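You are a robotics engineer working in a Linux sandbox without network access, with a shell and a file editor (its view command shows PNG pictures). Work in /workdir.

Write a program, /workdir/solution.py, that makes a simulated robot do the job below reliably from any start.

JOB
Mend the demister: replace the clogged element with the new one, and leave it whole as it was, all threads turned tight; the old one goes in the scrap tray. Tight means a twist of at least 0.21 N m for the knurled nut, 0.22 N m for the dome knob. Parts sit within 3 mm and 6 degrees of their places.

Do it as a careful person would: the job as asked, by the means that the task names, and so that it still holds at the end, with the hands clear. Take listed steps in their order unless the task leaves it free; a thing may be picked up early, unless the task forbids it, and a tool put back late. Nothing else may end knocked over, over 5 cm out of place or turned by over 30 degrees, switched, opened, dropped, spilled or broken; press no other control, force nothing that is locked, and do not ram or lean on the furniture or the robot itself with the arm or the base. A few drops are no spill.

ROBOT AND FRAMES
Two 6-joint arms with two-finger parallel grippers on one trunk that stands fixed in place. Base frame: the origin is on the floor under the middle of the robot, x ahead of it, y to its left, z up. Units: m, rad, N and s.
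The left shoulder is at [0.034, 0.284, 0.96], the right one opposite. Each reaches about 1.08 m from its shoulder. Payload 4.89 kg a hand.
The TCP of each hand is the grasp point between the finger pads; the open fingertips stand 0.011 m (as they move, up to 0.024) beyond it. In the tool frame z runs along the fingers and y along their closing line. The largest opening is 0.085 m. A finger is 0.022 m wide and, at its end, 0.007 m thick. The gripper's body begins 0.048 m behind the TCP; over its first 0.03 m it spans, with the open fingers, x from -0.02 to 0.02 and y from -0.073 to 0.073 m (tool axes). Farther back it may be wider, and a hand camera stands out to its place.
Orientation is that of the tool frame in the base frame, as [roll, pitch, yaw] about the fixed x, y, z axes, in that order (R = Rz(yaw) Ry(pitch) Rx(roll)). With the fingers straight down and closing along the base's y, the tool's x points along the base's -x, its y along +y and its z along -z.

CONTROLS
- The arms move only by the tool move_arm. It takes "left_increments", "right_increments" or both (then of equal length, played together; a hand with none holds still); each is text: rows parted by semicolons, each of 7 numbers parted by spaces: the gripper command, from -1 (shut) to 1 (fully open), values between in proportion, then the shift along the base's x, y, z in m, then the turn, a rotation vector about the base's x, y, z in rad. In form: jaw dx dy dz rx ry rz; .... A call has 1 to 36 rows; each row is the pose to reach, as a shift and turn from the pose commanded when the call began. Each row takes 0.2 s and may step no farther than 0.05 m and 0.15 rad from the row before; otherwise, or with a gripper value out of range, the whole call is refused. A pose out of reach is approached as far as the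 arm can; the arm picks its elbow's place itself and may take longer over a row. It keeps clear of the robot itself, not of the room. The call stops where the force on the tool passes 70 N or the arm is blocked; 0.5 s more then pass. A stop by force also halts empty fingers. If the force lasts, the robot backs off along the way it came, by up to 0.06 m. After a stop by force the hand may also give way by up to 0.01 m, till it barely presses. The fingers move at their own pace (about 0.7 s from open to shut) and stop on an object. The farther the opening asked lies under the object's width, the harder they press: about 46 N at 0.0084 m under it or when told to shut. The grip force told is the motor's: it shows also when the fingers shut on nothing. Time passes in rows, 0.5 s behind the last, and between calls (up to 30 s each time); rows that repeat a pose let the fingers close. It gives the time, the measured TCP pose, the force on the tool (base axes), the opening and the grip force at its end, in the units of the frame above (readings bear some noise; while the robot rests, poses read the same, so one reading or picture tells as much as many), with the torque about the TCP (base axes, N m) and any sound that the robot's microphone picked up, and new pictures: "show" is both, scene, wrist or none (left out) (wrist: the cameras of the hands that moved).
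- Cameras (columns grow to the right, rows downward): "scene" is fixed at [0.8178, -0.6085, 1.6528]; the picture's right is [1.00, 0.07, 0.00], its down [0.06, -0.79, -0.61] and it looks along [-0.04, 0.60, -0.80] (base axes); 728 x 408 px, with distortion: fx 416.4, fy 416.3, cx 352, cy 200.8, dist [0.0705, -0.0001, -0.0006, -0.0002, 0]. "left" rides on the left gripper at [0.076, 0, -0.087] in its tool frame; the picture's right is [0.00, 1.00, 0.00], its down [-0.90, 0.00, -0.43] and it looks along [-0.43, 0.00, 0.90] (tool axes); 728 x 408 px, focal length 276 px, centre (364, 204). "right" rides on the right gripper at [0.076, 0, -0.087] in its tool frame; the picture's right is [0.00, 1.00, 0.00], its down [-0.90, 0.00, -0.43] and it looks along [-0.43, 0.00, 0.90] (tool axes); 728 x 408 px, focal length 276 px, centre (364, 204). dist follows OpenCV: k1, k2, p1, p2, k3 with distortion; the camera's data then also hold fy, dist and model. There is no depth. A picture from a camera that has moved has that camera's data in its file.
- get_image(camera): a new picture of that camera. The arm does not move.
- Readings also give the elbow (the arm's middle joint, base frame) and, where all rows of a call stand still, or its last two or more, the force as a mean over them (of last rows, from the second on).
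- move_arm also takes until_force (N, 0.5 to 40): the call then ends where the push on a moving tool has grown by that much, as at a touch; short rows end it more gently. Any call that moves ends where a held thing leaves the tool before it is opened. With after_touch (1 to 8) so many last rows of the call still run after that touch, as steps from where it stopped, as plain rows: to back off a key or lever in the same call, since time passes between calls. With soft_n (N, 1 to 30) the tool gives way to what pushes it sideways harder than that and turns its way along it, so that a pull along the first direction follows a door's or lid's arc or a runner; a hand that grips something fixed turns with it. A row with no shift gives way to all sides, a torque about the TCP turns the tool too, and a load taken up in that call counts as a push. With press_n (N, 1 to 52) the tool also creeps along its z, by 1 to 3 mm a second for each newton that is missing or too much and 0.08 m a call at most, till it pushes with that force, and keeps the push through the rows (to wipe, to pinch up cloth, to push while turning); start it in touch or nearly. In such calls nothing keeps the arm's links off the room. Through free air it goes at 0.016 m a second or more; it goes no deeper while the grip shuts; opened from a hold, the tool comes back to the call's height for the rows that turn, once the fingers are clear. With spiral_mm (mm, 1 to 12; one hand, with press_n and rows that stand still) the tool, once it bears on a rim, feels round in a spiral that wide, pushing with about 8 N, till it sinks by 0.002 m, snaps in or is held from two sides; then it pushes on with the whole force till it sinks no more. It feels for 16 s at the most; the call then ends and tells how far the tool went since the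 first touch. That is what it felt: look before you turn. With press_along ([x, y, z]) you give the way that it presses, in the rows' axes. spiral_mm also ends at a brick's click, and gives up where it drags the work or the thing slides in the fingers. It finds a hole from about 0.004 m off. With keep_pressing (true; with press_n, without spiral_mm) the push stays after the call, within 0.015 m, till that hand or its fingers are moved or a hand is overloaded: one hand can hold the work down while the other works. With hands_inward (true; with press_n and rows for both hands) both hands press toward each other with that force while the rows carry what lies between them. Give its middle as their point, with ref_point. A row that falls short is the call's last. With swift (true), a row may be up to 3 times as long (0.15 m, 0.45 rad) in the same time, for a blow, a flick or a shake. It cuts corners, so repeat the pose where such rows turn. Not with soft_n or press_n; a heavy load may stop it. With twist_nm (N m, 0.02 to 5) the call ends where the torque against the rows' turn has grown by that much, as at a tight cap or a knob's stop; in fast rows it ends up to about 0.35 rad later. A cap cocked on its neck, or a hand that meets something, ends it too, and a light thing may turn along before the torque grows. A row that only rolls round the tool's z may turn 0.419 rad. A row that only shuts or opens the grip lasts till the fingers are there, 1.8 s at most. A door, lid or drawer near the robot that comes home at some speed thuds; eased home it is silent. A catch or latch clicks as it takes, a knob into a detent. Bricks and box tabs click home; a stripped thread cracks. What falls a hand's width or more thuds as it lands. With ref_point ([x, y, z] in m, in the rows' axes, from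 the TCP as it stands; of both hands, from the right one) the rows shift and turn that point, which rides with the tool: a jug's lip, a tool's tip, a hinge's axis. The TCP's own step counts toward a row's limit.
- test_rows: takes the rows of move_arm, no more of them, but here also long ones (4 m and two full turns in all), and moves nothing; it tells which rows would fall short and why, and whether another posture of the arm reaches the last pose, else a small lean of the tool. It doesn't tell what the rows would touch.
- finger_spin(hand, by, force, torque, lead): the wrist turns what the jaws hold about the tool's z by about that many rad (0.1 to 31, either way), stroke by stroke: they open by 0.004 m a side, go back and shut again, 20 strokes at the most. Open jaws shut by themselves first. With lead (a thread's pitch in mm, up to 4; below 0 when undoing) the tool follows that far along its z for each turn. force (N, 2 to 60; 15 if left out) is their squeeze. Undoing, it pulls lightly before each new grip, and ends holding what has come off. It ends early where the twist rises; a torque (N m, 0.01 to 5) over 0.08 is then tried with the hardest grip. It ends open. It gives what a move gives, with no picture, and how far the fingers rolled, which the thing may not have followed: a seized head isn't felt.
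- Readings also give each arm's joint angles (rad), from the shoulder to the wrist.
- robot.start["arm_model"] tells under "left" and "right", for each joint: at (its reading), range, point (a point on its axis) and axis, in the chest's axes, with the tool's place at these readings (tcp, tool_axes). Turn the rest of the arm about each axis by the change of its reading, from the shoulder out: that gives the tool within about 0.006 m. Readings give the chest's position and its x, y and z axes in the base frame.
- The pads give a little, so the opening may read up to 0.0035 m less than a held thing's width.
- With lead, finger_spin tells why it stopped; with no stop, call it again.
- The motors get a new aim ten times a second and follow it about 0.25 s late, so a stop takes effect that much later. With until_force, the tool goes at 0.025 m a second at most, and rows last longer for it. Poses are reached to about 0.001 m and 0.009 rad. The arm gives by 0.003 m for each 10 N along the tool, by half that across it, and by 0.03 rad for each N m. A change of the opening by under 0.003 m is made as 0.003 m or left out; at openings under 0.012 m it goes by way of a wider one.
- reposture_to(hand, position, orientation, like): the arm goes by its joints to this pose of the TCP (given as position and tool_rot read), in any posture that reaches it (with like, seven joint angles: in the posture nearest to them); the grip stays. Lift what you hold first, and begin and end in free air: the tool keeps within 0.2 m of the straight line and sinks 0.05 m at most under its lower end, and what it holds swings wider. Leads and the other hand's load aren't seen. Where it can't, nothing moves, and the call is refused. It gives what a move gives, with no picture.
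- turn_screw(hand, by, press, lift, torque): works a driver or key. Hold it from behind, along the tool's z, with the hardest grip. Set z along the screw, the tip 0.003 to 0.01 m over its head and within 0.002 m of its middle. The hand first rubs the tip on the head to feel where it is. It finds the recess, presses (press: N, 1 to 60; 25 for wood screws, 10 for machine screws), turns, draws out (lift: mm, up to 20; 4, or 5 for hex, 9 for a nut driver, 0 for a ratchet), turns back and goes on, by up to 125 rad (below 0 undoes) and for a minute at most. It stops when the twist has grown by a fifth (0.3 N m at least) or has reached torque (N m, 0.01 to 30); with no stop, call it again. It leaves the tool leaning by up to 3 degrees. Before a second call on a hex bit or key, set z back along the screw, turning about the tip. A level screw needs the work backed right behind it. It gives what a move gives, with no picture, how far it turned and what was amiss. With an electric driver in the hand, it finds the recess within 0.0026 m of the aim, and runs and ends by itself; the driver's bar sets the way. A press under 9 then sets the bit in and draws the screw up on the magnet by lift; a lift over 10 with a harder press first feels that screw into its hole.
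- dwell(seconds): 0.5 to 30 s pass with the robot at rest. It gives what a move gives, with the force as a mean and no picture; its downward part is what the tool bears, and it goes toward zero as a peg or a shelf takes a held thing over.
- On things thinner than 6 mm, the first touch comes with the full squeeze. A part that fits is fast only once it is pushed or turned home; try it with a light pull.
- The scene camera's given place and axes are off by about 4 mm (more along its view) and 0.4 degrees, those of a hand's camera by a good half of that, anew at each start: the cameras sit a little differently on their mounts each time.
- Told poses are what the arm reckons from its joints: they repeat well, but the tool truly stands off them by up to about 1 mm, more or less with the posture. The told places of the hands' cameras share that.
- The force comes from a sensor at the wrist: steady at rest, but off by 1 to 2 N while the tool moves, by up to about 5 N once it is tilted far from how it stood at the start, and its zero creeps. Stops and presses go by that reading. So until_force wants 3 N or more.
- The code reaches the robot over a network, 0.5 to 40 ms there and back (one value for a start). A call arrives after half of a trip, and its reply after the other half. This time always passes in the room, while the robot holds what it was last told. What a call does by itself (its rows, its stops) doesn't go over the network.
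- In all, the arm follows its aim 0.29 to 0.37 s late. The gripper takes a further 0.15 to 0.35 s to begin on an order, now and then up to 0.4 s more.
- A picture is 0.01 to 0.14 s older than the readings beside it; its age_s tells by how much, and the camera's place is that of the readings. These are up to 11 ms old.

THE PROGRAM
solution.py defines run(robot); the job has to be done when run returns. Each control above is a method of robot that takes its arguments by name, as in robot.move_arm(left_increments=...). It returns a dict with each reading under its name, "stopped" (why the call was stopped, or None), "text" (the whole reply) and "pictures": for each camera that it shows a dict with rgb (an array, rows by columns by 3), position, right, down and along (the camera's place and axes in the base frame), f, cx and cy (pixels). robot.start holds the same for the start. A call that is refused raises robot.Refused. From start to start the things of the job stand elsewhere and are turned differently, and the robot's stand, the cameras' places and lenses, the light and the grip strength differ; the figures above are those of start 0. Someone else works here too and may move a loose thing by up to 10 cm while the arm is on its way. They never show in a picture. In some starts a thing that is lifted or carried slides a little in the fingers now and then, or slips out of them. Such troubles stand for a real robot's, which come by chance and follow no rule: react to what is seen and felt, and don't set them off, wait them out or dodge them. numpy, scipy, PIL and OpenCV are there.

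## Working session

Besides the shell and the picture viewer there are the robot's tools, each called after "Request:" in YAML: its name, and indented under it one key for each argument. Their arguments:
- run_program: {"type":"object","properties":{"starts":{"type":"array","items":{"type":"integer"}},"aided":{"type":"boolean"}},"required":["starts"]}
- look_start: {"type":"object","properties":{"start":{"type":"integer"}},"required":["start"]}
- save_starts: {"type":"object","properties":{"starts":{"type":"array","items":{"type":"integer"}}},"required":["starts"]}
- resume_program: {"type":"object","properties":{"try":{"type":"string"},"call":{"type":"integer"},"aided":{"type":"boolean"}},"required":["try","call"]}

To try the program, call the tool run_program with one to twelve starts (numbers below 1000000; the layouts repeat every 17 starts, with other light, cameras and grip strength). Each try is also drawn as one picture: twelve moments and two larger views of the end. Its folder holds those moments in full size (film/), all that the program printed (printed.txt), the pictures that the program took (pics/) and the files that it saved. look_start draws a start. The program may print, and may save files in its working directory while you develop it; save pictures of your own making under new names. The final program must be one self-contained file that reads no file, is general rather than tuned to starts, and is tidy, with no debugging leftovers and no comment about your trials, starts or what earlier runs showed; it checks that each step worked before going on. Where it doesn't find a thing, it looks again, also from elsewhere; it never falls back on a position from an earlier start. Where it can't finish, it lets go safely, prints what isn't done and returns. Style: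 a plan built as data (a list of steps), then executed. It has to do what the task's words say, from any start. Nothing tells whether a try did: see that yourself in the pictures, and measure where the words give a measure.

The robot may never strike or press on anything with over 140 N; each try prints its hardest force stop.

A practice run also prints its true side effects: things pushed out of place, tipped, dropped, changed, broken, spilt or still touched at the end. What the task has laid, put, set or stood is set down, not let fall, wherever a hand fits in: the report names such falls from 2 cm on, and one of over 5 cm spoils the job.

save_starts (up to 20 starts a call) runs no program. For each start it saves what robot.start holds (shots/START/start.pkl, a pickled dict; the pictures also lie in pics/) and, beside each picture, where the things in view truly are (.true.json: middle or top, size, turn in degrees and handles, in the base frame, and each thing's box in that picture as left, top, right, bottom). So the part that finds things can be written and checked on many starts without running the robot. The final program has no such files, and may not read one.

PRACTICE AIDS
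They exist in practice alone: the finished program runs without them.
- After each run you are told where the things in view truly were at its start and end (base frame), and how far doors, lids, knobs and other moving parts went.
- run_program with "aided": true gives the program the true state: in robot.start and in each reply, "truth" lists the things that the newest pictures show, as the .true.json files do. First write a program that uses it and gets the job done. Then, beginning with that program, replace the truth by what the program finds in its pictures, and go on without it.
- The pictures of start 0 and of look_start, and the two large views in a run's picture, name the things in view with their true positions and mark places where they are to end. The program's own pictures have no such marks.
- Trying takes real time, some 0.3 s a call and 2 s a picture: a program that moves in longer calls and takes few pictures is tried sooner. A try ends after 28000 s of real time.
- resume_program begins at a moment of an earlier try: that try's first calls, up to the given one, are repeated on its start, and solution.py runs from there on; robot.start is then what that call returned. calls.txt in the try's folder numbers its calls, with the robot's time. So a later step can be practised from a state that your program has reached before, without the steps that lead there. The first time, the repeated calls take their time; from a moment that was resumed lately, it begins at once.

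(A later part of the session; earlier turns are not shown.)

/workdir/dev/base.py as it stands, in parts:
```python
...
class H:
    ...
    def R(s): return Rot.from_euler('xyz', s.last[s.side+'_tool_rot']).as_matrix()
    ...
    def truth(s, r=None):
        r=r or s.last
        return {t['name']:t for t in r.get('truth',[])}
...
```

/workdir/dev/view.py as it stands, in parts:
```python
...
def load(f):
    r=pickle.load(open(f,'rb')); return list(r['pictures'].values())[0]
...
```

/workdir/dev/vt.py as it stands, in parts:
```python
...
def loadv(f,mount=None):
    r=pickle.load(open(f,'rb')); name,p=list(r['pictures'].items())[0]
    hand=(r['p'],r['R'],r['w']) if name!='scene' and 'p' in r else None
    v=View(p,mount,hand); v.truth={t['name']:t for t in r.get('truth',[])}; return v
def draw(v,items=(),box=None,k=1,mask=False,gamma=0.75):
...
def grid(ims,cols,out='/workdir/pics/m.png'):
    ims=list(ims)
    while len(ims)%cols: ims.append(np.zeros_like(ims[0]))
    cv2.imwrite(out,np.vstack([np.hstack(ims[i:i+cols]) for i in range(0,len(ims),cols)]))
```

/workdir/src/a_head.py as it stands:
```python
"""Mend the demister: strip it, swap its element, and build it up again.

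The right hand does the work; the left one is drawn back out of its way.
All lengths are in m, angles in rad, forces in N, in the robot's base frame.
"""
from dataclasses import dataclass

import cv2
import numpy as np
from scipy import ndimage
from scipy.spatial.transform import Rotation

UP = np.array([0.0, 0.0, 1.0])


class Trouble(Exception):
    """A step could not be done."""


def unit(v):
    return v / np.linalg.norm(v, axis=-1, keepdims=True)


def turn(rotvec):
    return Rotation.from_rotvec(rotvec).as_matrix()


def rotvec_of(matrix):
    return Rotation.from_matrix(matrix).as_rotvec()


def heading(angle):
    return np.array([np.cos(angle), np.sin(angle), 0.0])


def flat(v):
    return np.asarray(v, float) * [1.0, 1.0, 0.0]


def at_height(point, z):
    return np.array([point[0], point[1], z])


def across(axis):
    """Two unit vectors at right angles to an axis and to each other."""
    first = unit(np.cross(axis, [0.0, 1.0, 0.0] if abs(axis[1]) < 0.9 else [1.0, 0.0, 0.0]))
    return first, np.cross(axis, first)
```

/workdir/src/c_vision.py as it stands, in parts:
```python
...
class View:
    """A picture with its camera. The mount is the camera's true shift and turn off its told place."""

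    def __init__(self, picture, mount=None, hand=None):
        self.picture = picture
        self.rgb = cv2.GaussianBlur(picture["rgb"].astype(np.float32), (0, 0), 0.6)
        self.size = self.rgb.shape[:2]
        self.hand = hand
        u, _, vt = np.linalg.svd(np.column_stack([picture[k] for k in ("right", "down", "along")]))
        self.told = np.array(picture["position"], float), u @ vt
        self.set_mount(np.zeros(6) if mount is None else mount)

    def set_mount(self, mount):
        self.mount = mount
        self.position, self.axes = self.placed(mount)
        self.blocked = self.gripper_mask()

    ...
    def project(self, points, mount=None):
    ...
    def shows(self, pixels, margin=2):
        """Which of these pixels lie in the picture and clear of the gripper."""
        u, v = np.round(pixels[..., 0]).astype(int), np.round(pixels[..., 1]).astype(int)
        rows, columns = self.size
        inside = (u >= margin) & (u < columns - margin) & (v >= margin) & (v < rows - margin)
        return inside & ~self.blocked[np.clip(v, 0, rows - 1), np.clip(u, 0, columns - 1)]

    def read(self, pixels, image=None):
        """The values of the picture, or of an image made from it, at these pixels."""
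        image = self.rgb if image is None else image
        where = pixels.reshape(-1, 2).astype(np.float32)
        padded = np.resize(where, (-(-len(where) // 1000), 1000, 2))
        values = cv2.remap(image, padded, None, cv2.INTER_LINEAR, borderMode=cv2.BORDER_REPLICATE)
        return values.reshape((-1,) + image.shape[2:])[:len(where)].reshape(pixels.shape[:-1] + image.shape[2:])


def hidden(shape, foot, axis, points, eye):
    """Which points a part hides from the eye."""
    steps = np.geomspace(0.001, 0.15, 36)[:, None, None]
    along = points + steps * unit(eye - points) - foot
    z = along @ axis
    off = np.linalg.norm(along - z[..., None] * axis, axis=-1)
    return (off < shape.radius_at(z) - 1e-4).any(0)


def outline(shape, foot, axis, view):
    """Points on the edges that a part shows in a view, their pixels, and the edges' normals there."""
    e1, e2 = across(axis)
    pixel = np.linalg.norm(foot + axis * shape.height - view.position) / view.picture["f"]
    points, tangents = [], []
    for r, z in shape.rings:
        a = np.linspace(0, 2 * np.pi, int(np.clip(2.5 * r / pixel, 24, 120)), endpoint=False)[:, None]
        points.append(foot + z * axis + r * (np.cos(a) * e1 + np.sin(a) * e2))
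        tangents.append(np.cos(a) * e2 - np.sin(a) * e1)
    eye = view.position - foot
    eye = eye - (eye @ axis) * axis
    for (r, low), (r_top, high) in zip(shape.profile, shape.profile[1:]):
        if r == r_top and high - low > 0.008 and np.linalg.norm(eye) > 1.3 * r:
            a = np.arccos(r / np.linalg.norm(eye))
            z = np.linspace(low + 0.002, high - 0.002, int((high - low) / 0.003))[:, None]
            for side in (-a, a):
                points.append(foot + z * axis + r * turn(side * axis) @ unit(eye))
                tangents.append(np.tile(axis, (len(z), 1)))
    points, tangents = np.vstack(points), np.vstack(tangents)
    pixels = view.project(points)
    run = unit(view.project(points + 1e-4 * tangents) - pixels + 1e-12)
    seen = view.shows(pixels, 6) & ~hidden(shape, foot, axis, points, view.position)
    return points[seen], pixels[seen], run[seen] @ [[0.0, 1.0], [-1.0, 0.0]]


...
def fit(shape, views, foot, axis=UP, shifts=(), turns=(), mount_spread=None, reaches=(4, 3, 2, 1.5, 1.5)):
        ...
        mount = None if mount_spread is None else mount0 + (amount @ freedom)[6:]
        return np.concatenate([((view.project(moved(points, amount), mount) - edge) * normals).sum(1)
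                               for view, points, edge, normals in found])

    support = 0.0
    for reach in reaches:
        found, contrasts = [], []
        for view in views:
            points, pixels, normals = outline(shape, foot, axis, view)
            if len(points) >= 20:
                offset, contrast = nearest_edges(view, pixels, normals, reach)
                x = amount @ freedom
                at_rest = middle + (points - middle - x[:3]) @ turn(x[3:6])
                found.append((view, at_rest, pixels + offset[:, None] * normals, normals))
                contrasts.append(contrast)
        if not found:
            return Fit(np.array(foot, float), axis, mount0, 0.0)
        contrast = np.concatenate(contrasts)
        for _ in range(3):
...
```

```bash
cd /workdir; cat > dev/t4.py <<'E'
exec(open('/workdir/dev/vt.py').read())
MS=np.array([.003]*3+[.005]*3)
C=np.array([[0,1,0],[-0.9026,0,-0.4305],[-0.4305,0,0.9026]]).T
vs=[]
for i in range(1,7):
    v=loadv(f'runs/002_start2/a{i}.pkl'); R=v.told[1]@C.T; p=v.told[0]-R@[0.076,0,-0.087]; print(p)
    v.hand=(p,R,0.085 if i<6 else 0.085); v.set_mount(np.zeros(6)); vs.append(v)
F=fit(CLOSED,vs,[0.764,-0.085,0.768],shifts=np.eye(3)*0.001,mount_spread=MS,reaches=(10,8,6,4,3,2,2,1.5,1.5))
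print(F)
pickle.dump(F.mount,open('dev/m2.pkl','wb'))
m=F.mount
S={'knurled nut':NUT,'clamp plate':PLATE,'element':ELEMENT,'dome knob':KNOB,'filter dome':DOME}
ims=[]
for f,n in [('010_start2/a0','clamp plate'),('010_start2/a1','clamp plate'),('010_start2/a7','clamp plate'),('010_start2/n0','knurled nut'),('010_start2/n1','knurled nut'),('010_start2/n40','knurled nut'),('011_start2/n0','dome knob'),('011_start2/n1','dome knob'),('011_start2/d0','filter dome'),('011_start2/d1','filter dome'),('008_start2/e6','element'),('008_start2/e8','element')]:
    v=loadv(f'runs/{f}.pkl',m); t=v.truth[n]; foot=np.array([*t['centre'][:2],t['foot_top_z'][0]])
    F=fit(S[n],[v],foot,shifts=np.eye(3)*0.002); print(f,n,(F.foot-foot)*1000,F.support)
    c=np.round(v.project(foot+[0,0,S[n].height*0.8])).astype(int); r=90 if n=='filter dome' else 75 if n=='element' else 60
    ims.append(cv2.resize(draw(v,[(S[n],F.foot,UP)],(c[0]-r,c[1]-r,c[0]+r,c[1]+r),4),(480,480)))
grid(ims,4)
E
python dev/t4.py
```

```text
[ 0.7356 -0.0856  1.0185]
[ 0.7658 -0.0857  0.9981]
[ 0.7649 -0.0853  0.9496]
[ 0.7661 -0.0853  0.908 ]
[ 0.7653 -0.0856  0.8819]
[ 0.7652 -0.0851  0.882 ]
Fit(foot=array([ 0.7651, -0.0847,  0.7677]), axis=array([0., 0., 1.]), mount=array([ 0.003 ,  0.0023, -0.0053,  0.007 ,  0.0027, -0.003 ]), support=0.859966499162479)
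010_start2/a0 clamp plate [ 2.8081  0.3921 -2.6695] 0.9154929577464789
010_start2/a1 clamp plate [ 0.2649 -0.5168  0.034 ] 0.6646341463414634
010_start2/a7 clamp plate [ 1.7199  0.568  -1.0667] 0.735
010_start2/n0 knurled nut [ 1.5044  0.3649 -1.8857] 0.9504132231404959
010_start2/n1 knurled nut [ 1.7536 -0.1011 -2.1241] 0.9122807017543859
010_start2/n40 knurled nut [ 0.8171  0.9545 -2.1025] 0.8888888888888888
011_start2/n0 dome knob [0.5795 0.5992 0.7378] 0.8412698412698413
011_start2/n1 dome knob [1.2461 0.9075 0.0122] 0.9166666666666666
011_start2/d0 filter dome [ 1.6524  0.4734 -0.5138] 0.8922305764411027
011_start2/d1 filter dome [ 1.2757 -0.0702 -0.5607] 0.926605504587156
008_start2/e6 element [ 1.0892 -0.5114 -1.2584] 1.0
008_start2/e8 element [-0.1213 -0.4818 -0.893 ] 0.7050359712230215
```

View /workdir/pics/m.png

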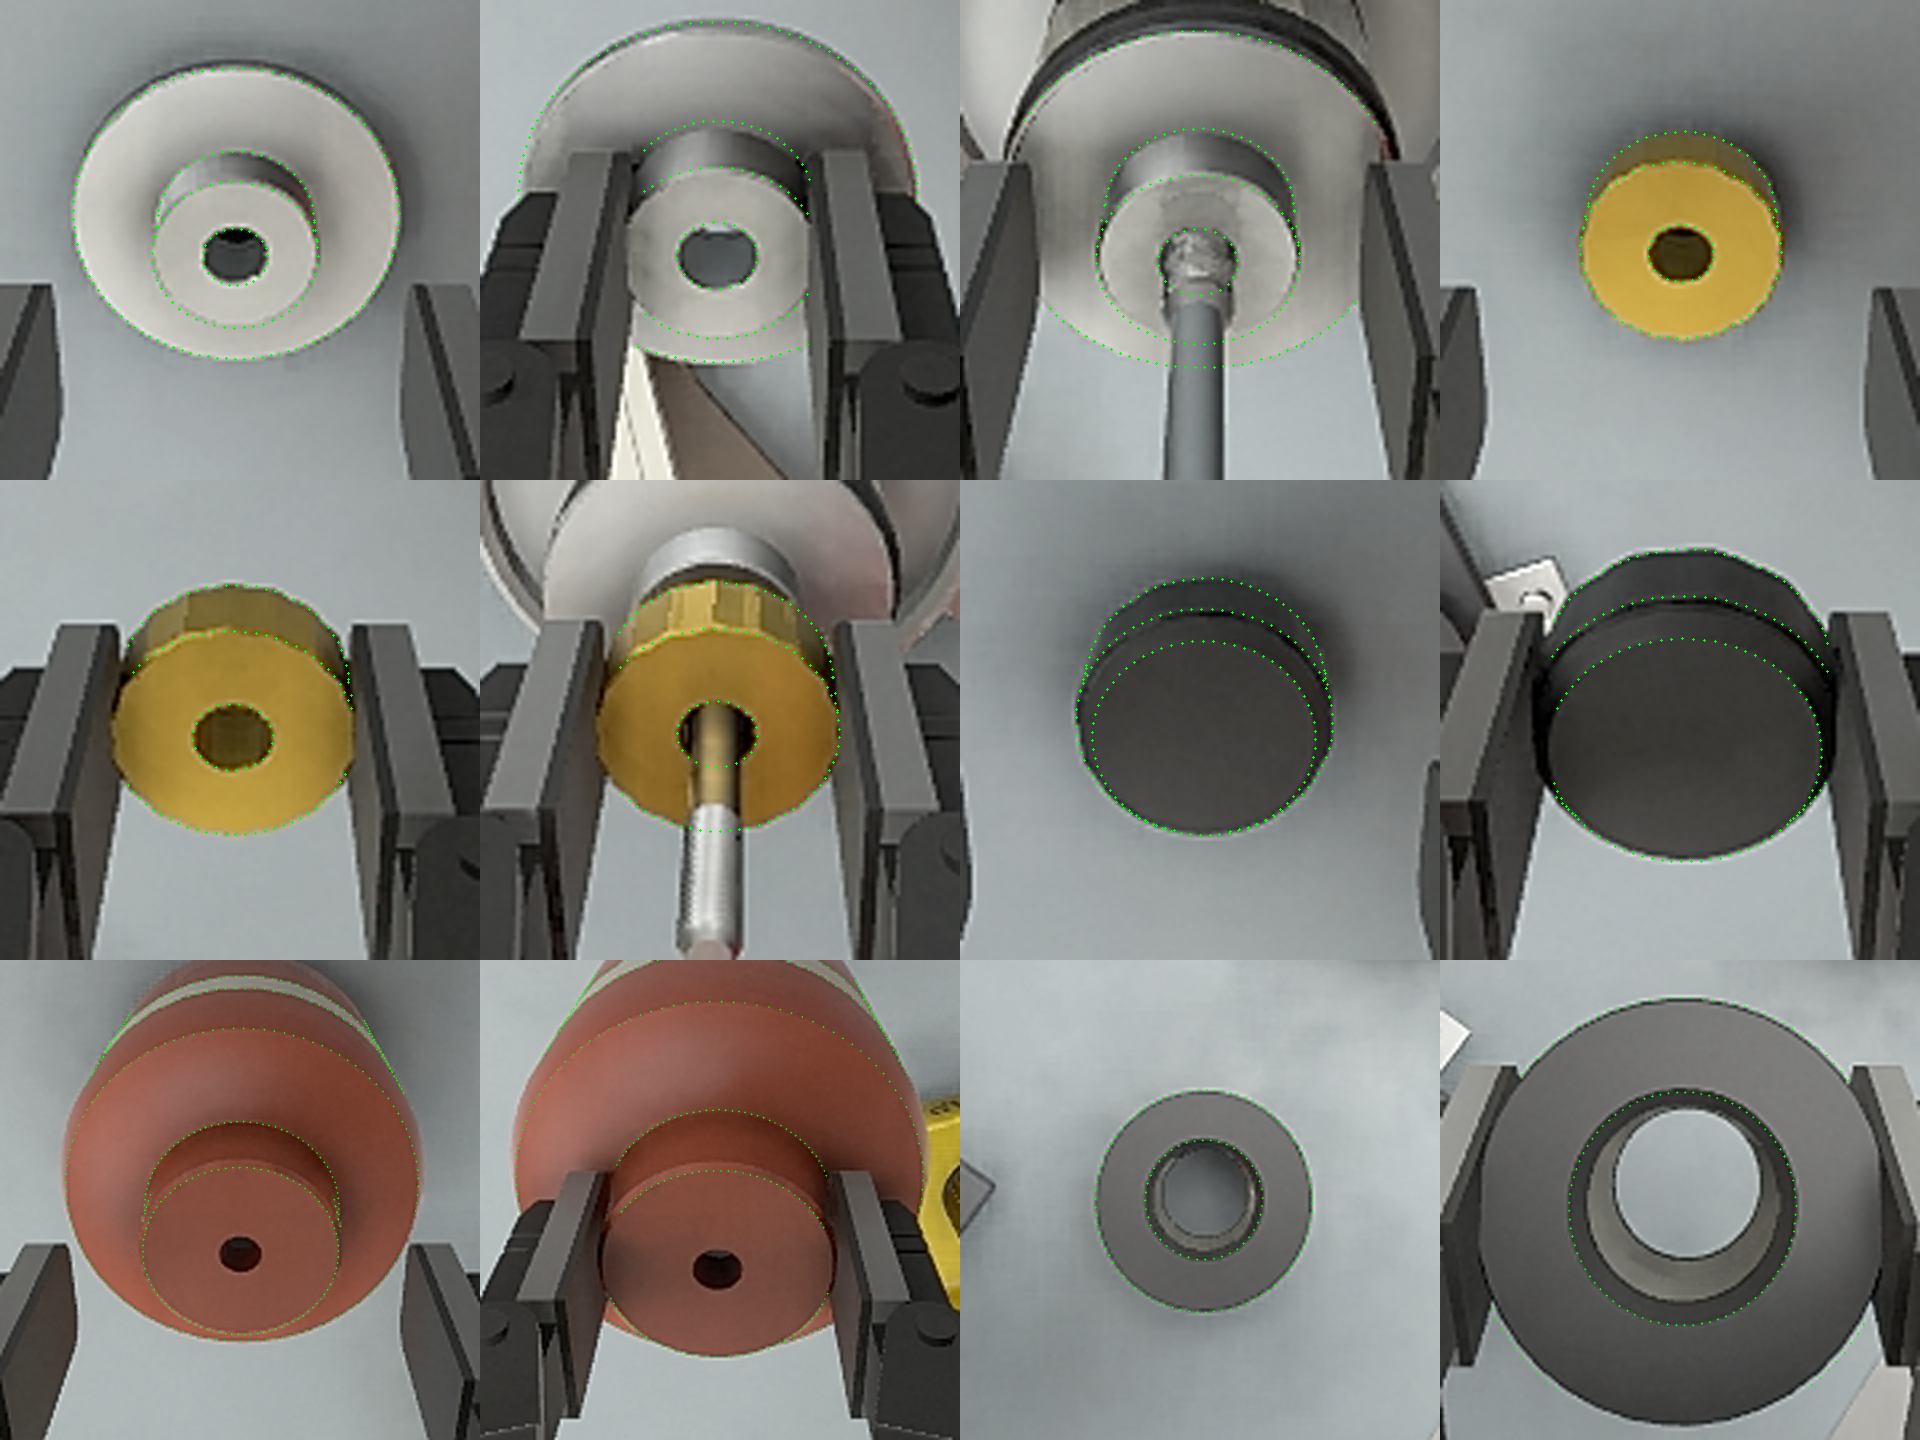

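```bash
cd /workdir; cat > src/b_parts.py <<'E'


# ---------------------------------------------------------------- the parts

@dataclass(frozen=True)
class Shape:
    """A turned part. Pairs are (radius, height over its foot)."""
    paint: str
    profile: tuple      # the outer line, from the foot up
    rings: tuple        # circles that show as edges

    @property
    def height(self):
        return self.profile[-1][1]

    @property
    def radius(self):
        return max(r for r, _ in self.profile)

    def radius_at(self, z):
        r, h = np.array(self.profile).T
        return np.interp(z, h + 1e-9 * np.arange(len(h)), r, left=-1.0, right=-1.0)

    def under(self, other):
        """This shape with another one standing on it."""
        def lifted(pairs):
            return tuple((r, h + self.height) for r, h in pairs)
        return Shape(self.paint, self.profile + lifted(other.profile), self.rings + lifted(other.rings))


DOME = Shape("red",
             ((0.042, 0.0), (0.042, 0.069), (0.039, 0.0768), (0.020, 0.0823), (0.020, 0.098), (0.019, 0.100)),
             ((0.0421, 0.039), (0.0421, 0.0528), (0.039, 0.0768), (0.021, 0.082), (0.0193, 0.0995), (0.004, 0.100)))
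KNOB = Shape("dark",
             ((0.010, 0.0), (0.010, 0.005), (0.0178, 0.005), (0.0178, 0.016), (0.015, 0.0203)),
             ((0.0178, 0.005), (0.0178, 0.016), (0.0151, 0.0203)))
NUT = Shape("yellow",
            ((0.0085, 0.0), (0.0085, 0.004), (0.0142, 0.004), (0.0142, 0.015)),
            ((0.0142, 0.004), (0.0142, 0.015), (0.0046, 0.015)))
PLATE = Shape("pale",
              ((0.025, 0.0), (0.025, 0.003), (0.012, 0.003), (0.012, 0.014)),
              ((0.0248, 0.003), (0.012, 0.003), (0.0118, 0.014), (0.0046, 0.014)))
ELEMENT = Shape("dark",
                ((0.026, 0.0), (0.026, 0.044)),
                ((0.026, 0.0), (0.026, 0.044), (0.0142, 0.044)))
CLOSED = DOME.under(KNOB)

TRAY_HALF, TRAY_RIM, TRAY_FLOOR = 0.065, 0.030, 0.004
CUP_FLOOR = 0.028       # over the bench
STUD_TOP = 0.112        # over the cup's floor
E
python - <<'E'
s=open('/workdir/src/c_vision.py').read()
s=s.replace('''    def __init__(self, picture, mount=None, hand=None):
        self.picture = picture
''','''    def __init__(self, picture, mount=None, hand=None):
        self.picture = picture
''')
s=s.replace('''def hidden(shape''','''def circles(pairs, foot, axis, count):
    """Points on circles about an axis, given as (radius, height) pairs."""
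    e1, e2 = across(axis)
    a = np.linspace(0, 2 * np.pi, count, endpoint=False)[:, None]
    return np.vstack([foot + z * axis + r * (np.cos(a) * e1 + np.sin(a) * e2) for r, z in pairs])


def hidden(shape''')
a=s.index('def outline'); b=s.index('    eye = view.position - foot')
s=s[:a]+'''def outline(shape, foot, axis, view):
    """Points on the edges that a part turns to a camera, their pixels, and the edges' normals there."""
    pixel = np.linalg.norm(foot + axis * shape.height - view.position) / view.picture["f"]
    points = [circles([(r, z)], foot, axis, int(np.clip(2.5 * r / pixel, 24, 120))) for r, z in shape.rings]
    tangents = [unit(np.cross(axis, ring - foot)) for ring in points]
'''+s[b:]
s=s.replace("seen = view.shows(pixels, 6) & ~hidden(shape, foot, axis, points, view.position)","seen = ~hidden(shape, foot, axis, points, view.position)")
s=s.replace('''            points, pixels, normals = outline(shape, foot, axis, view)
            if len(points) >= 20:
''','''            edges = outline(shape, foot, axis, view)
            points, pixels, normals = (values[view.shows(edges[1], 6)] for values in edges)
            if len(points) >= 20:
''')
s=s.replace('''        return values.reshape((-1,) + image.shape[2:])[:len(where)].reshape(pixels.shape[:-1] + image.shape[2:])
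''','''        return values.reshape((-1,) + image.shape[2:])[:len(where)].reshape(pixels.shape[:-1] + image.shape[2:])

    def cover(self, points):
        """Leave out the pixels that a solid with these corners covers."""
        mask = np.zeros(self.size, np.uint8)
        cv2.fillConvexPoly(mask, cv2.convexHull(np.round(self.project(points)).astype(np.int32)), 1)
        self.blocked = self.blocked | (mask > 0)

    def painted(self, paint):
        """An image that is 1 where the picture has this kind of colour."""
        r, g, b = np.moveaxis(self.rgb + 4.0, -1, 0)
        light = (r + g + b) / np.median((r + g + b)[~self.blocked])
        red = (r > 1.45 * g) & (r > 1.45 * b)
        yellow = (g > 1.4 * b) & (r > 0.9 * g) & (r < 1.6 * g)
        return {"red": red, "yellow": yellow, "dark": (light < 0.8) & ~red,
                "pale": (light > 0.6) & ~red & ~yellow}[paint].astype(np.float32)

    def share(self, points, image):
        """The mean of an image over each set of points; what doesn't show counts little."""
        pixels = self.project(points)
        seen = self.shows(pixels)
        return (self.read(pixels, image) * seen).sum(-1) / np.maximum(seen.sum(-1), 0.6 * seen.shape[-1])

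    @cached_property
    def grain(self):
        """The structure tensor (xx, xy, yy), scaled so that a clear edge has a trace near 1."""
        dx, dy = (cv2.Sobel(self.rgb, -1, *order) / 8 for order in ((1, 0), (0, 1)))
        tensor = cv2.GaussianBlur(np.stack([(dx * dx).sum(-1), (dx * dy).sum(-1), (dy * dy).sum(-1)], -1), (0, 0), 0.8)
        return tensor / (tensor[..., :1] + tensor[..., 2:] + 4.0 ** 2)
''')
open('/workdir/src/c_vision.py','w').write(s)
s=open('/workdir/src/a_head.py').read()
s=s.replace("from dataclasses import dataclass\n","from dataclasses import dataclass, replace\nfrom functools import cached_property\n")
open('/workdir/src/a_head.py','w').write(s)
E
cat > src/d_find.py <<'E'


def grid_about(point, span, step):
    """Places on a level square about a point."""
    ticks = np.arange(-span, span + step / 2, step)
    return point + np.stack(np.meshgrid(ticks, ticks, [0.0], indexing="ij"), -1).reshape(-1, 3)


def best_place(shape, view, feet, axis=UP):
    """Of many places, the one where a part's colour and outline suit a view best, and how well (0 to 1)."""
    inside = [(0.75 * shape.radius_at(z), z) for z in shape.height * np.array([0.15, 0.45, 0.7, 0.97])]
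    colour = view.share(feet[:, None] + circles(inside, np.zeros(3), axis, 8), view.painted(shape.paint))
    feet, colour = feet[colour > 0.5], colour[colour > 0.5]
    if not len(feet):
        return None, 0.0
    merit = np.zeros(len(feet))
    tiles = np.unique(np.round(feet[:, :2] / 0.05), axis=0, return_inverse=True)[1].ravel()
    for tile in range(tiles.max() + 1):
        mine = tiles == tile
        middle = feet[mine].mean(0)
        points, _, normals = outline(shape, middle, axis, view)
        pixels = view.project(feet[mine, None] + points - middle)
        seen = view.shows(pixels)
        xx, xy, yy = np.moveaxis(view.read(pixels, view.grain), -1, 0)
        nx, ny = normals.T
        along = np.maximum((xx - yy) * (nx * nx - ny * ny) + 4 * xy * nx * ny, 0.0)
        merit[mine] = (along * seen).sum(1) / np.maximum(seen.sum(1), 0.7 * len(points))
    merit *= np.minimum(colour / 0.7, 1.0)
    return feet[merit.argmax()], float(merit.max())


def find_tray(views, near, span):
    """The middle of the yellow tray on the bench, its turn, and how well that suits the views (0 to 1)."""
    ticks = np.linspace(-1, 1, 7)
    border = np.array([p for t in ticks[1:-1] for p in ((t, -1, 0), (t, 1, 0), (-1, t, 0), (1, t, 0))])
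    inner = np.vstack([border * (TRAY_HALF - 0.004), border[::3] * 0.03]) + TRAY_RIM * UP
    outer = border * (TRAY_HALF + 0.006)
    yellow = [cv2.GaussianBlur(view.painted("yellow"), (0, 0), 1.5) for view in views]

    def colour(points):
        """Whether any view shows yellow at these points, and whether any shows them at all."""
        pixels = [view.project(points) for view in views]
        seen = [view.shows(p) for view, p in zip(views, pixels)]
        return np.max([v.read(p, y) * s for v, p, y, s in zip(views, pixels, yellow, seen)], 0), np.any(seen, 0)

    places = grid_about(near, span, 0.004)
    places = places[colour(places[:, None] + inner)[0].mean(1) > 0.25]
    best = near, 0.0, 0.0
    for yaw in np.arange(0, np.pi / 2, np.pi / 24) if len(places) else ():
        value, seen = colour(places[:, None] + inner @ turn(yaw * UP).T)
        merit = value.sum(1) / np.maximum(seen.sum(1), 0.5 * len(inner))
        around = places[:, None] + outer @ turn(yaw * UP).T
        spill = [np.minimum(*(v.read(p, y) * v.shows(p) for p in (v.project(around), v.project(around + TRAY_RIM * UP))))
                 for v, y in zip(views, yellow)]
        merit -= np.max(spill, 0).mean(1)
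        if merit.max() > best[2]:
            best = places[merit > merit.max() - 0.01].mean(0), yaw, float(merit.max())
    return best


class Bench:
    """A map of the bench's top about the demister: where it is bare, and where tall things stand."""
    SPAN, STEP = 0.40, 0.005

    def __init__(self, middle):
        self.middle = middle
        count = int(round(2 * self.SPAN / self.STEP)) + 1
        self.cells = grid_about(middle, self.SPAN, self.STEP).reshape(count, count, 3)
        self.bare = np.zeros((count, count), bool)
        self.top = self.tall = self.bare

    def lookup(self, image, points):
        index = np.round((points[..., :2] - self.middle[:2] + self.SPAN) / self.STEP).astype(int)
        index = np.clip(index, 0, len(image) - 1)
        return image[index[..., 0], index[..., 1]]

    def distance_to(self, mask):
        return ndimage.distance_transform_edt(~mask) * self.STEP if mask.any() else np.ones(mask.shape)

    def bare_in(self, view, sample):
        """Which cells show in a view, and which of them have the colour that most sample cells have."""
        pixels = view.project(self.cells)
        seen = view.shows(pixels, 4)
        if (seen & sample).sum() < 100:
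            return seen & False, seen & False
        r, g, b = np.moveaxis(np.log(view.read(pixels, cv2.GaussianBlur(view.rgb, (0, 0), 1.5)) + 4.0), -1, 0)
        tone = np.stack([(b - r) / 0.075, (2 * g - r - b) / 0.09, (r + g + b) / 1.5], -1)
        off = np.abs(tone - np.median(tone[seen & sample], 0)).max(-1)
        return seen, seen & (off < 1.0)

    def chart(self, views, known):
        """Draw the map from some views. `known` marks the cells under things that are kept track of."""
        off = np.linalg.norm(self.cells - self.middle, axis=-1)
        sample = (off > 0.09) & (off < 0.15) & ~known
        bare = np.any([self.bare_in(view, sample)[1] for view in views], 0)
        labels, _ = ndimage.label(ndimage.binary_opening(bare | known, iterations=2))
        self.bare = labels == self.lookup(labels, self.middle)
        hull = cv2.convexHull(np.argwhere(self.bare)[:, ::-1].astype(np.int32))
        self.top = cv2.fillConvexPoly(np.zeros(bare.shape, np.uint8), hull, 1) > 0
        self.tall = ndimage.binary_opening(self.top & ~self.bare, iterations=4)
E
cat > dev/t5.py <<'E'
exec(open('/workdir/dev/vt.py').read())
for s in range(17):
    r=pickle.load(open(f'shots/{s}/start.pkl','rb'))
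    T={t['name']:t for f in glob.glob(f'shots/{s}/pics/*.true.json') for t in json.load(open(f))['things']}
    c=np.array(T['dome knob']['centre']); out=[]
    t0=time.time()
    for n,p in r['pictures'].items():
        hand=None if n=='scene' else (np.array(r[n+'_position']),Rotation.from_euler('xyz',r[n+'_tool_rot']).as_matrix(),0.085)
        v=View(p,None,hand)
        f,sc=best_place(CLOSED,v,grid_about(np.array([0.7,-0.1,0.768]),0.45,0.004))
        out.append('%s %.2f %s'%(n,sc,None if f is None else np.round((f-c)[:2]*1000)))
    print(s,out,'%.1f'%(time.time()-t0))
E
python dev/t5.py
```

```text
0 ['scene 0.68 [2. 7.]', 'right 0.52 [-2. -1.]', 'left 0.68 [-2. -1.]'] 1.6
1 ['scene 0.68 [6. 5.]', 'right 0.36 [-66. 389.]', 'left 0.84 [ 2. -3.]'] 2.0
2 ['scene 0.72 [10. -5.]', 'right 0.74 [ 2. -9.]', 'left 0.20 [-146.  435.]'] 1.3
3 ['scene 0.65 [6. 3.]', 'right 0.70 [-2. -1.]', 'left 0.22 [-146.  411.]'] 1.5
4 ['scene 0.71 [-2. -2.]', 'right 0.37 [-2. -2.]', 'left 0.21 [-418.  474.]'] 1.8
5 ['scene 0.64 [ 6. -1.]', 'right 0.72 [ 2. -1.]', 'left 0.17 [-226.  355.]'] 1.2
6 ['scene 0.63 [-6.  6.]', 'right 0.72 [-6. -6.]', 'left 0.47 [-30.  14.]'] 1.6
7 ['scene 0.75 [-5.  2.]', 'right 0.49 [-37. -18.]', 'left 0.38 [-37.  22.]'] 1.8
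8 ['scene 0.72 [-1.  8.]', 'right 0.29 [-129.  264.]', 'left 0.76 [-1.  4.]'] 1.4
9 ['scene 0.71 [14.  6.]', 'right 0.71 [-6.  2.]', 'left 0.61 [-2. -2.]'] 1.5
10 ['scene 0.70 [0. 7.]', 'right 0.55 [-36. -25.]', 'left 0.17 [-264.  375.]'] 1.7
11 ['scene 0.68 [-14. -16.]', 'right 0.68 [-2.  4.]', 'left 0.22 [-414.  476.]'] 2.2
12 ['scene 0.67 [ 7. 10.]', 'right 0.53 [-1. -2.]', 'left 0.38 [-33.  14.]'] 1.3
13 ['scene 0.66 [2. 3.]', 'right 0.70 [6. 3.]', 'left 0.21 [-154.  427.]'] 1.2
14 ['scene 0.69 [-10.  -5.]', 'right 0.30 [-102.  343.]', 'left 0.37 [-30.  15.]'] 1.3
15 ['scene 0.71 [  2. -23.]', 'right 0.72 [6. 5.]', 'left 0.58 [-14.   9.]'] 1.6
16 ['scene 0.70 [-1.  4.]', 'right 0.44 [-41. -28.]', 'left 0.28 [-61.  44.]'] 1.6
```

```bash
cd /workdir; cat > dev/t6.py <<'E'
exec(open('/workdir/dev/vt.py').read())
ims=[]
for d in sorted(glob.glob('runs/006_*')):
    vs=[loadv(f'{d}/{n}.pkl') for n in ('o0','o1','s0')]
    raw=pickle.load(open(f'{d}/o0.pkl','rb'))['truth']+pickle.load(open(f'{d}/s0.pkl','rb'))['truth']
    T={t['name']:t for t in raw if 'centre' in t}; tray=[t for t in raw if 'top' in t and t['name']=='scrap tray'][0]
    c=np.array(T['dome knob']['centre']); c[2]=0.768; t0=time.time()
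    f,sc=best_place(CLOSED,vs[0],grid_about(c+0.011*np.array([1,1,0]),0.08,0.002)); out='dome %.2f %s'%(sc,np.round((f-c)[:2]*1000))
    e=np.array(T['element']['centre']); m=c-[0,0,0.028]
    for v in vs:
        g=grid_about(m,0.36,0.002); g=g[np.linalg.norm(g-m,axis=1)>0.07]
        f,sc=best_place(ELEMENT,v,g); out+=' el %.2f %s'%(sc,np.round((f-e)[:2]*1000))
        g=g[np.linalg.norm(flat(g-e),axis=1)>0.04]; out+=' (2nd %.2f)'%best_place(ELEMENT,v,g)[1]
    t1=time.time()
    p,yaw,sc=find_tray([vs[0],vs[2]],m,0.36); out+=' tray %.2f %s %.0f'%(sc,np.round((p-tray['top'])[:2]*1000),(np.degrees(yaw)-tray['yaw']+45)%90-45)
    t2=time.time()
    B=Bench(m); known=(np.linalg.norm(B.cells-m,axis=-1)<0.085)|(np.linalg.norm(flat(B.cells-e),axis=-1)<0.04)|(np.abs((B.cells-p)@turn(yaw*UP)).max(-1)<0.075)
    B.chart(vs,known)
    print(d[-2:],out,'%.1f %.1f %.1f'%(t1-t0,t2-t1,time.time()-t2))
    im=vs[2].read(vs[2].project(B.cells))[:,:,::-1].astype(np.uint8); im0=im.copy()
    im[B.bare,1]=220; im[B.tall,2]=255; im[known]=im0[known]
    ims.append(cv2.resize(im[::-1,::-1],None,fx=3,fy=3,interpolation=cv2.INTER_NEAREST))
grid(ims,4)
E
python dev/t6.py
```

```text
17 dome 0.56 [-3. -3.] el 0.71 [6. 1.] (2nd 0.41) el 0.84 [2. 3.] (2nd 0.37) el 0.73 [ 2. -7.] (2nd 0.51) tray 0.90 [ 6. -3.] 0 4.6 0.5 0.0
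18 dome 0.58 [-1.  1.] el 0.91 [0. 0.] (2nd 0.39) el 0.34 [290. 218.] (2nd 0.34) el 0.78 [2. 4.] (2nd 0.54) tray 0.89 [-1.  1.] 3 4.2 0.4 0.0
20 dome 0.58 [-9. -3.] el 0.90 [ 1. -2.] (2nd 0.45) el 0.36 [227. 258.] (2nd 0.36) el 0.74 [-1.  2.] (2nd 0.53) tray 0.79 [-2. -1.] 0 4.0 0.3 0.0
21 dome 0.61 [-9. -1.] el 0.91 [-3.  1.] (2nd 0.37) el 0.86 [-3. -1.] (2nd 0.34) el 0.69 [9. 1.] (2nd 0.55) tray 0.87 [4. 1.] 3 4.5 0.5 0.0
22 dome 0.59 [1. 1.] el 0.90 [-1.  0.] (2nd 0.39) el 0.87 [-3.  0.] (2nd 0.36) el 0.79 [1. 4.] (2nd 0.51) tray 0.85 [0. 5.] 4 3.8 0.4 0.0
23 dome 0.58 [-9. -5.] el 0.86 [-1.  1.] (2nd 0.42) el 0.86 [-1.  1.] (2nd 0.40) el 0.71 [ 1. -1.] (2nd 0.59) tray 0.88 [-1.  0.] 0 4.2 0.4 0.0
24 dome 0.62 [-7. -5.] el 0.87 [ 3. -4.] (2nd 0.38) el 0.84 [7. 0.] (2nd 0.51) el 0.78 [-3. -4.] (2nd 0.44) tray 0.85 [-1. -4.] -2 3.8 0.4 0.0
25 dome 0.60 [3. 1.] el 0.86 [0. 1.] (2nd 0.40) el 0.81 [ 0. -1.] (2nd 0.35) el 0.79 [ 8. -7.] (2nd 0.56) tray 0.82 [ 5. -2.] -2 3.7 0.4 0.0
26 dome 0.58 [-7. -3.] el 0.90 [ 3. -3.] (2nd 0.46) el 0.38 [213. 159.] (2nd 0.38) el 0.78 [-7.  3.] (2nd 0.51) tray 0.66 [-9.  6.] -1 5.2 0.5 0.0
27 dome 0.58 [-9. -3.] el 0.93 [-1.  1.] (2nd 0.40) el 0.38 [259. 257.] (2nd 0.38) el 0.78 [ -3. -11.] (2nd 0.49) tray 0.89 [-4. -5.] -4 4.4 0.5 0.0
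28 dome 0.61 [1. 1.] el 0.78 [ 3. -1.] (2nd 0.39) el 0.87 [3. 1.] (2nd 0.37) el 0.64 [  1. -23.] (2nd 0.50) tray 0.80 [ 1. -6.] -4 4.7 0.4 0.0
30 dome 0.56 [-9. -3.] el 0.85 [-2. -2.] (2nd 0.39) el 0.87 [ 0. -2.] (2nd 0.40) el 0.53 [ 12. -28.] (2nd 0.36) tray 0.80 [-3.  4.] -2 4.8 0.3 0.0
```

View /workdir/pics/m.png

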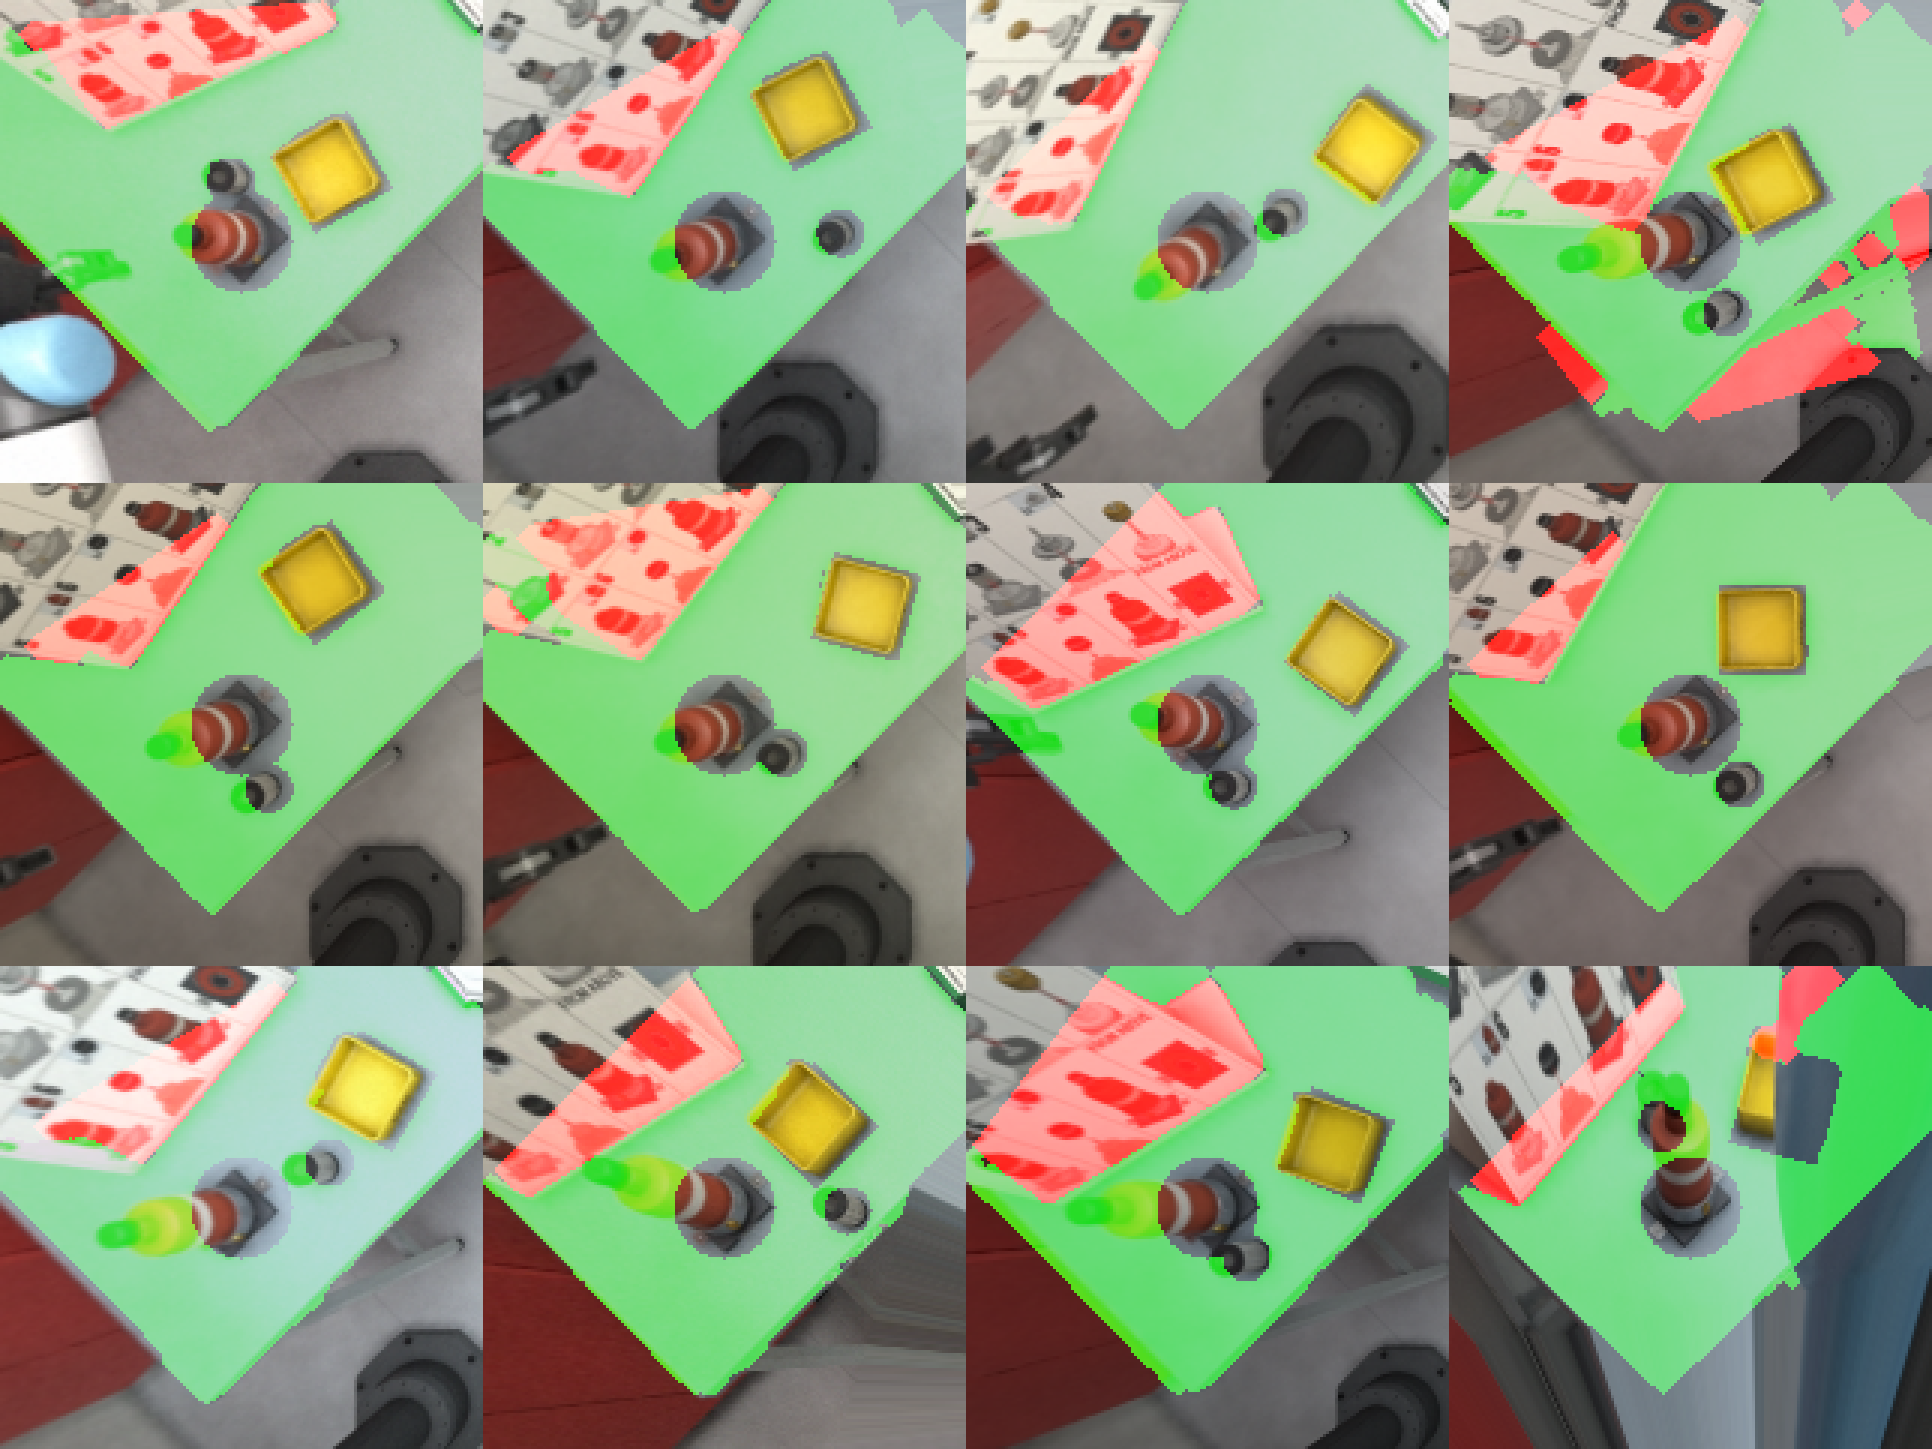

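```bash
cd /workdir; python - <<'E'
s=open('src/d_find.py').read()
s=s.replace("    feet, colour = feet[colour > 0.5], colour[colour > 0.5]\n","    feet = feet[colour > 0.45]\n").replace("    merit *= np.minimum(colour / 0.7, 1.0)\n","")
open('src/d_find.py','w').write(s)
E
cat > dev/t7.py <<'E'
exec(open('/workdir/dev/vt.py').read())
ims=[]
for d in sorted(glob.glob('runs/006_*')):
    vs=[loadv(f'{d}/{n}.pkl') for n in ('o0','o1','o2')]
    T=vs[0].truth
    c=np.array(T['dome knob']['centre']); c[2]=0.768; m=c-[0,0,0.028]
    f,sc=best_place(CLOSED,vs[0],grid_about(c+0.011*np.array([1,1,0]),0.08,0.002)); print(d,'dome %.2f %s'%(sc,np.round((f-c)[:2]*1000)))
    B=Bench(m); off=np.linalg.norm(B.cells-m,axis=-1); sample=(off>0.09)&(off<0.15)
    for view in vs[:2]:
        pixels=view.project(B.cells); seen=view.shows(pixels,4)
        r,g,b=np.moveaxis(np.log(view.read(pixels,cv2.GaussianBlur(view.rgb,(0,0),1.5))+4.0),-1,0)
        tone=np.stack([(b-r)/0.075,(2*g-r-b)/0.09,(r+g+b)/1.5],-1); tone-=np.median(tone[seen&sample],0)
        im=cv2.applyColorMap(np.clip(128+tone[...,0]*50,0,255).astype(np.uint8),cv2.COLORMAP_JET); im[~seen]=0
        ims.append(cv2.resize(im[::-1,::-1],None,fx=2,fy=2,interpolation=cv2.INTER_NEAREST))
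grid(ims,6)
E
python dev/t7.py
```

```text
runs/006_start17 dome 0.82 [5. 3.]
runs/006_start18 dome 0.82 [ 1. -3.]
runs/006_start20 dome 0.87 [ 1. -1.]
runs/006_start21 dome 0.87 [-1.  3.]
runs/006_start22 dome 0.84 [-1.  1.]
runs/006_start23 dome 0.84 [-1. -1.]
runs/006_start24 dome 0.86 [ 3. -3.]
runs/006_start25 dome 0.86 [1. 3.]
runs/006_start26 dome 0.85 [3. 1.]
runs/006_start27 dome 0.86 [1. 1.]
runs/006_start28 dome 0.84 [ 3. -1.]
runs/006_start30 dome 0.83 [ 1. -1.]
```

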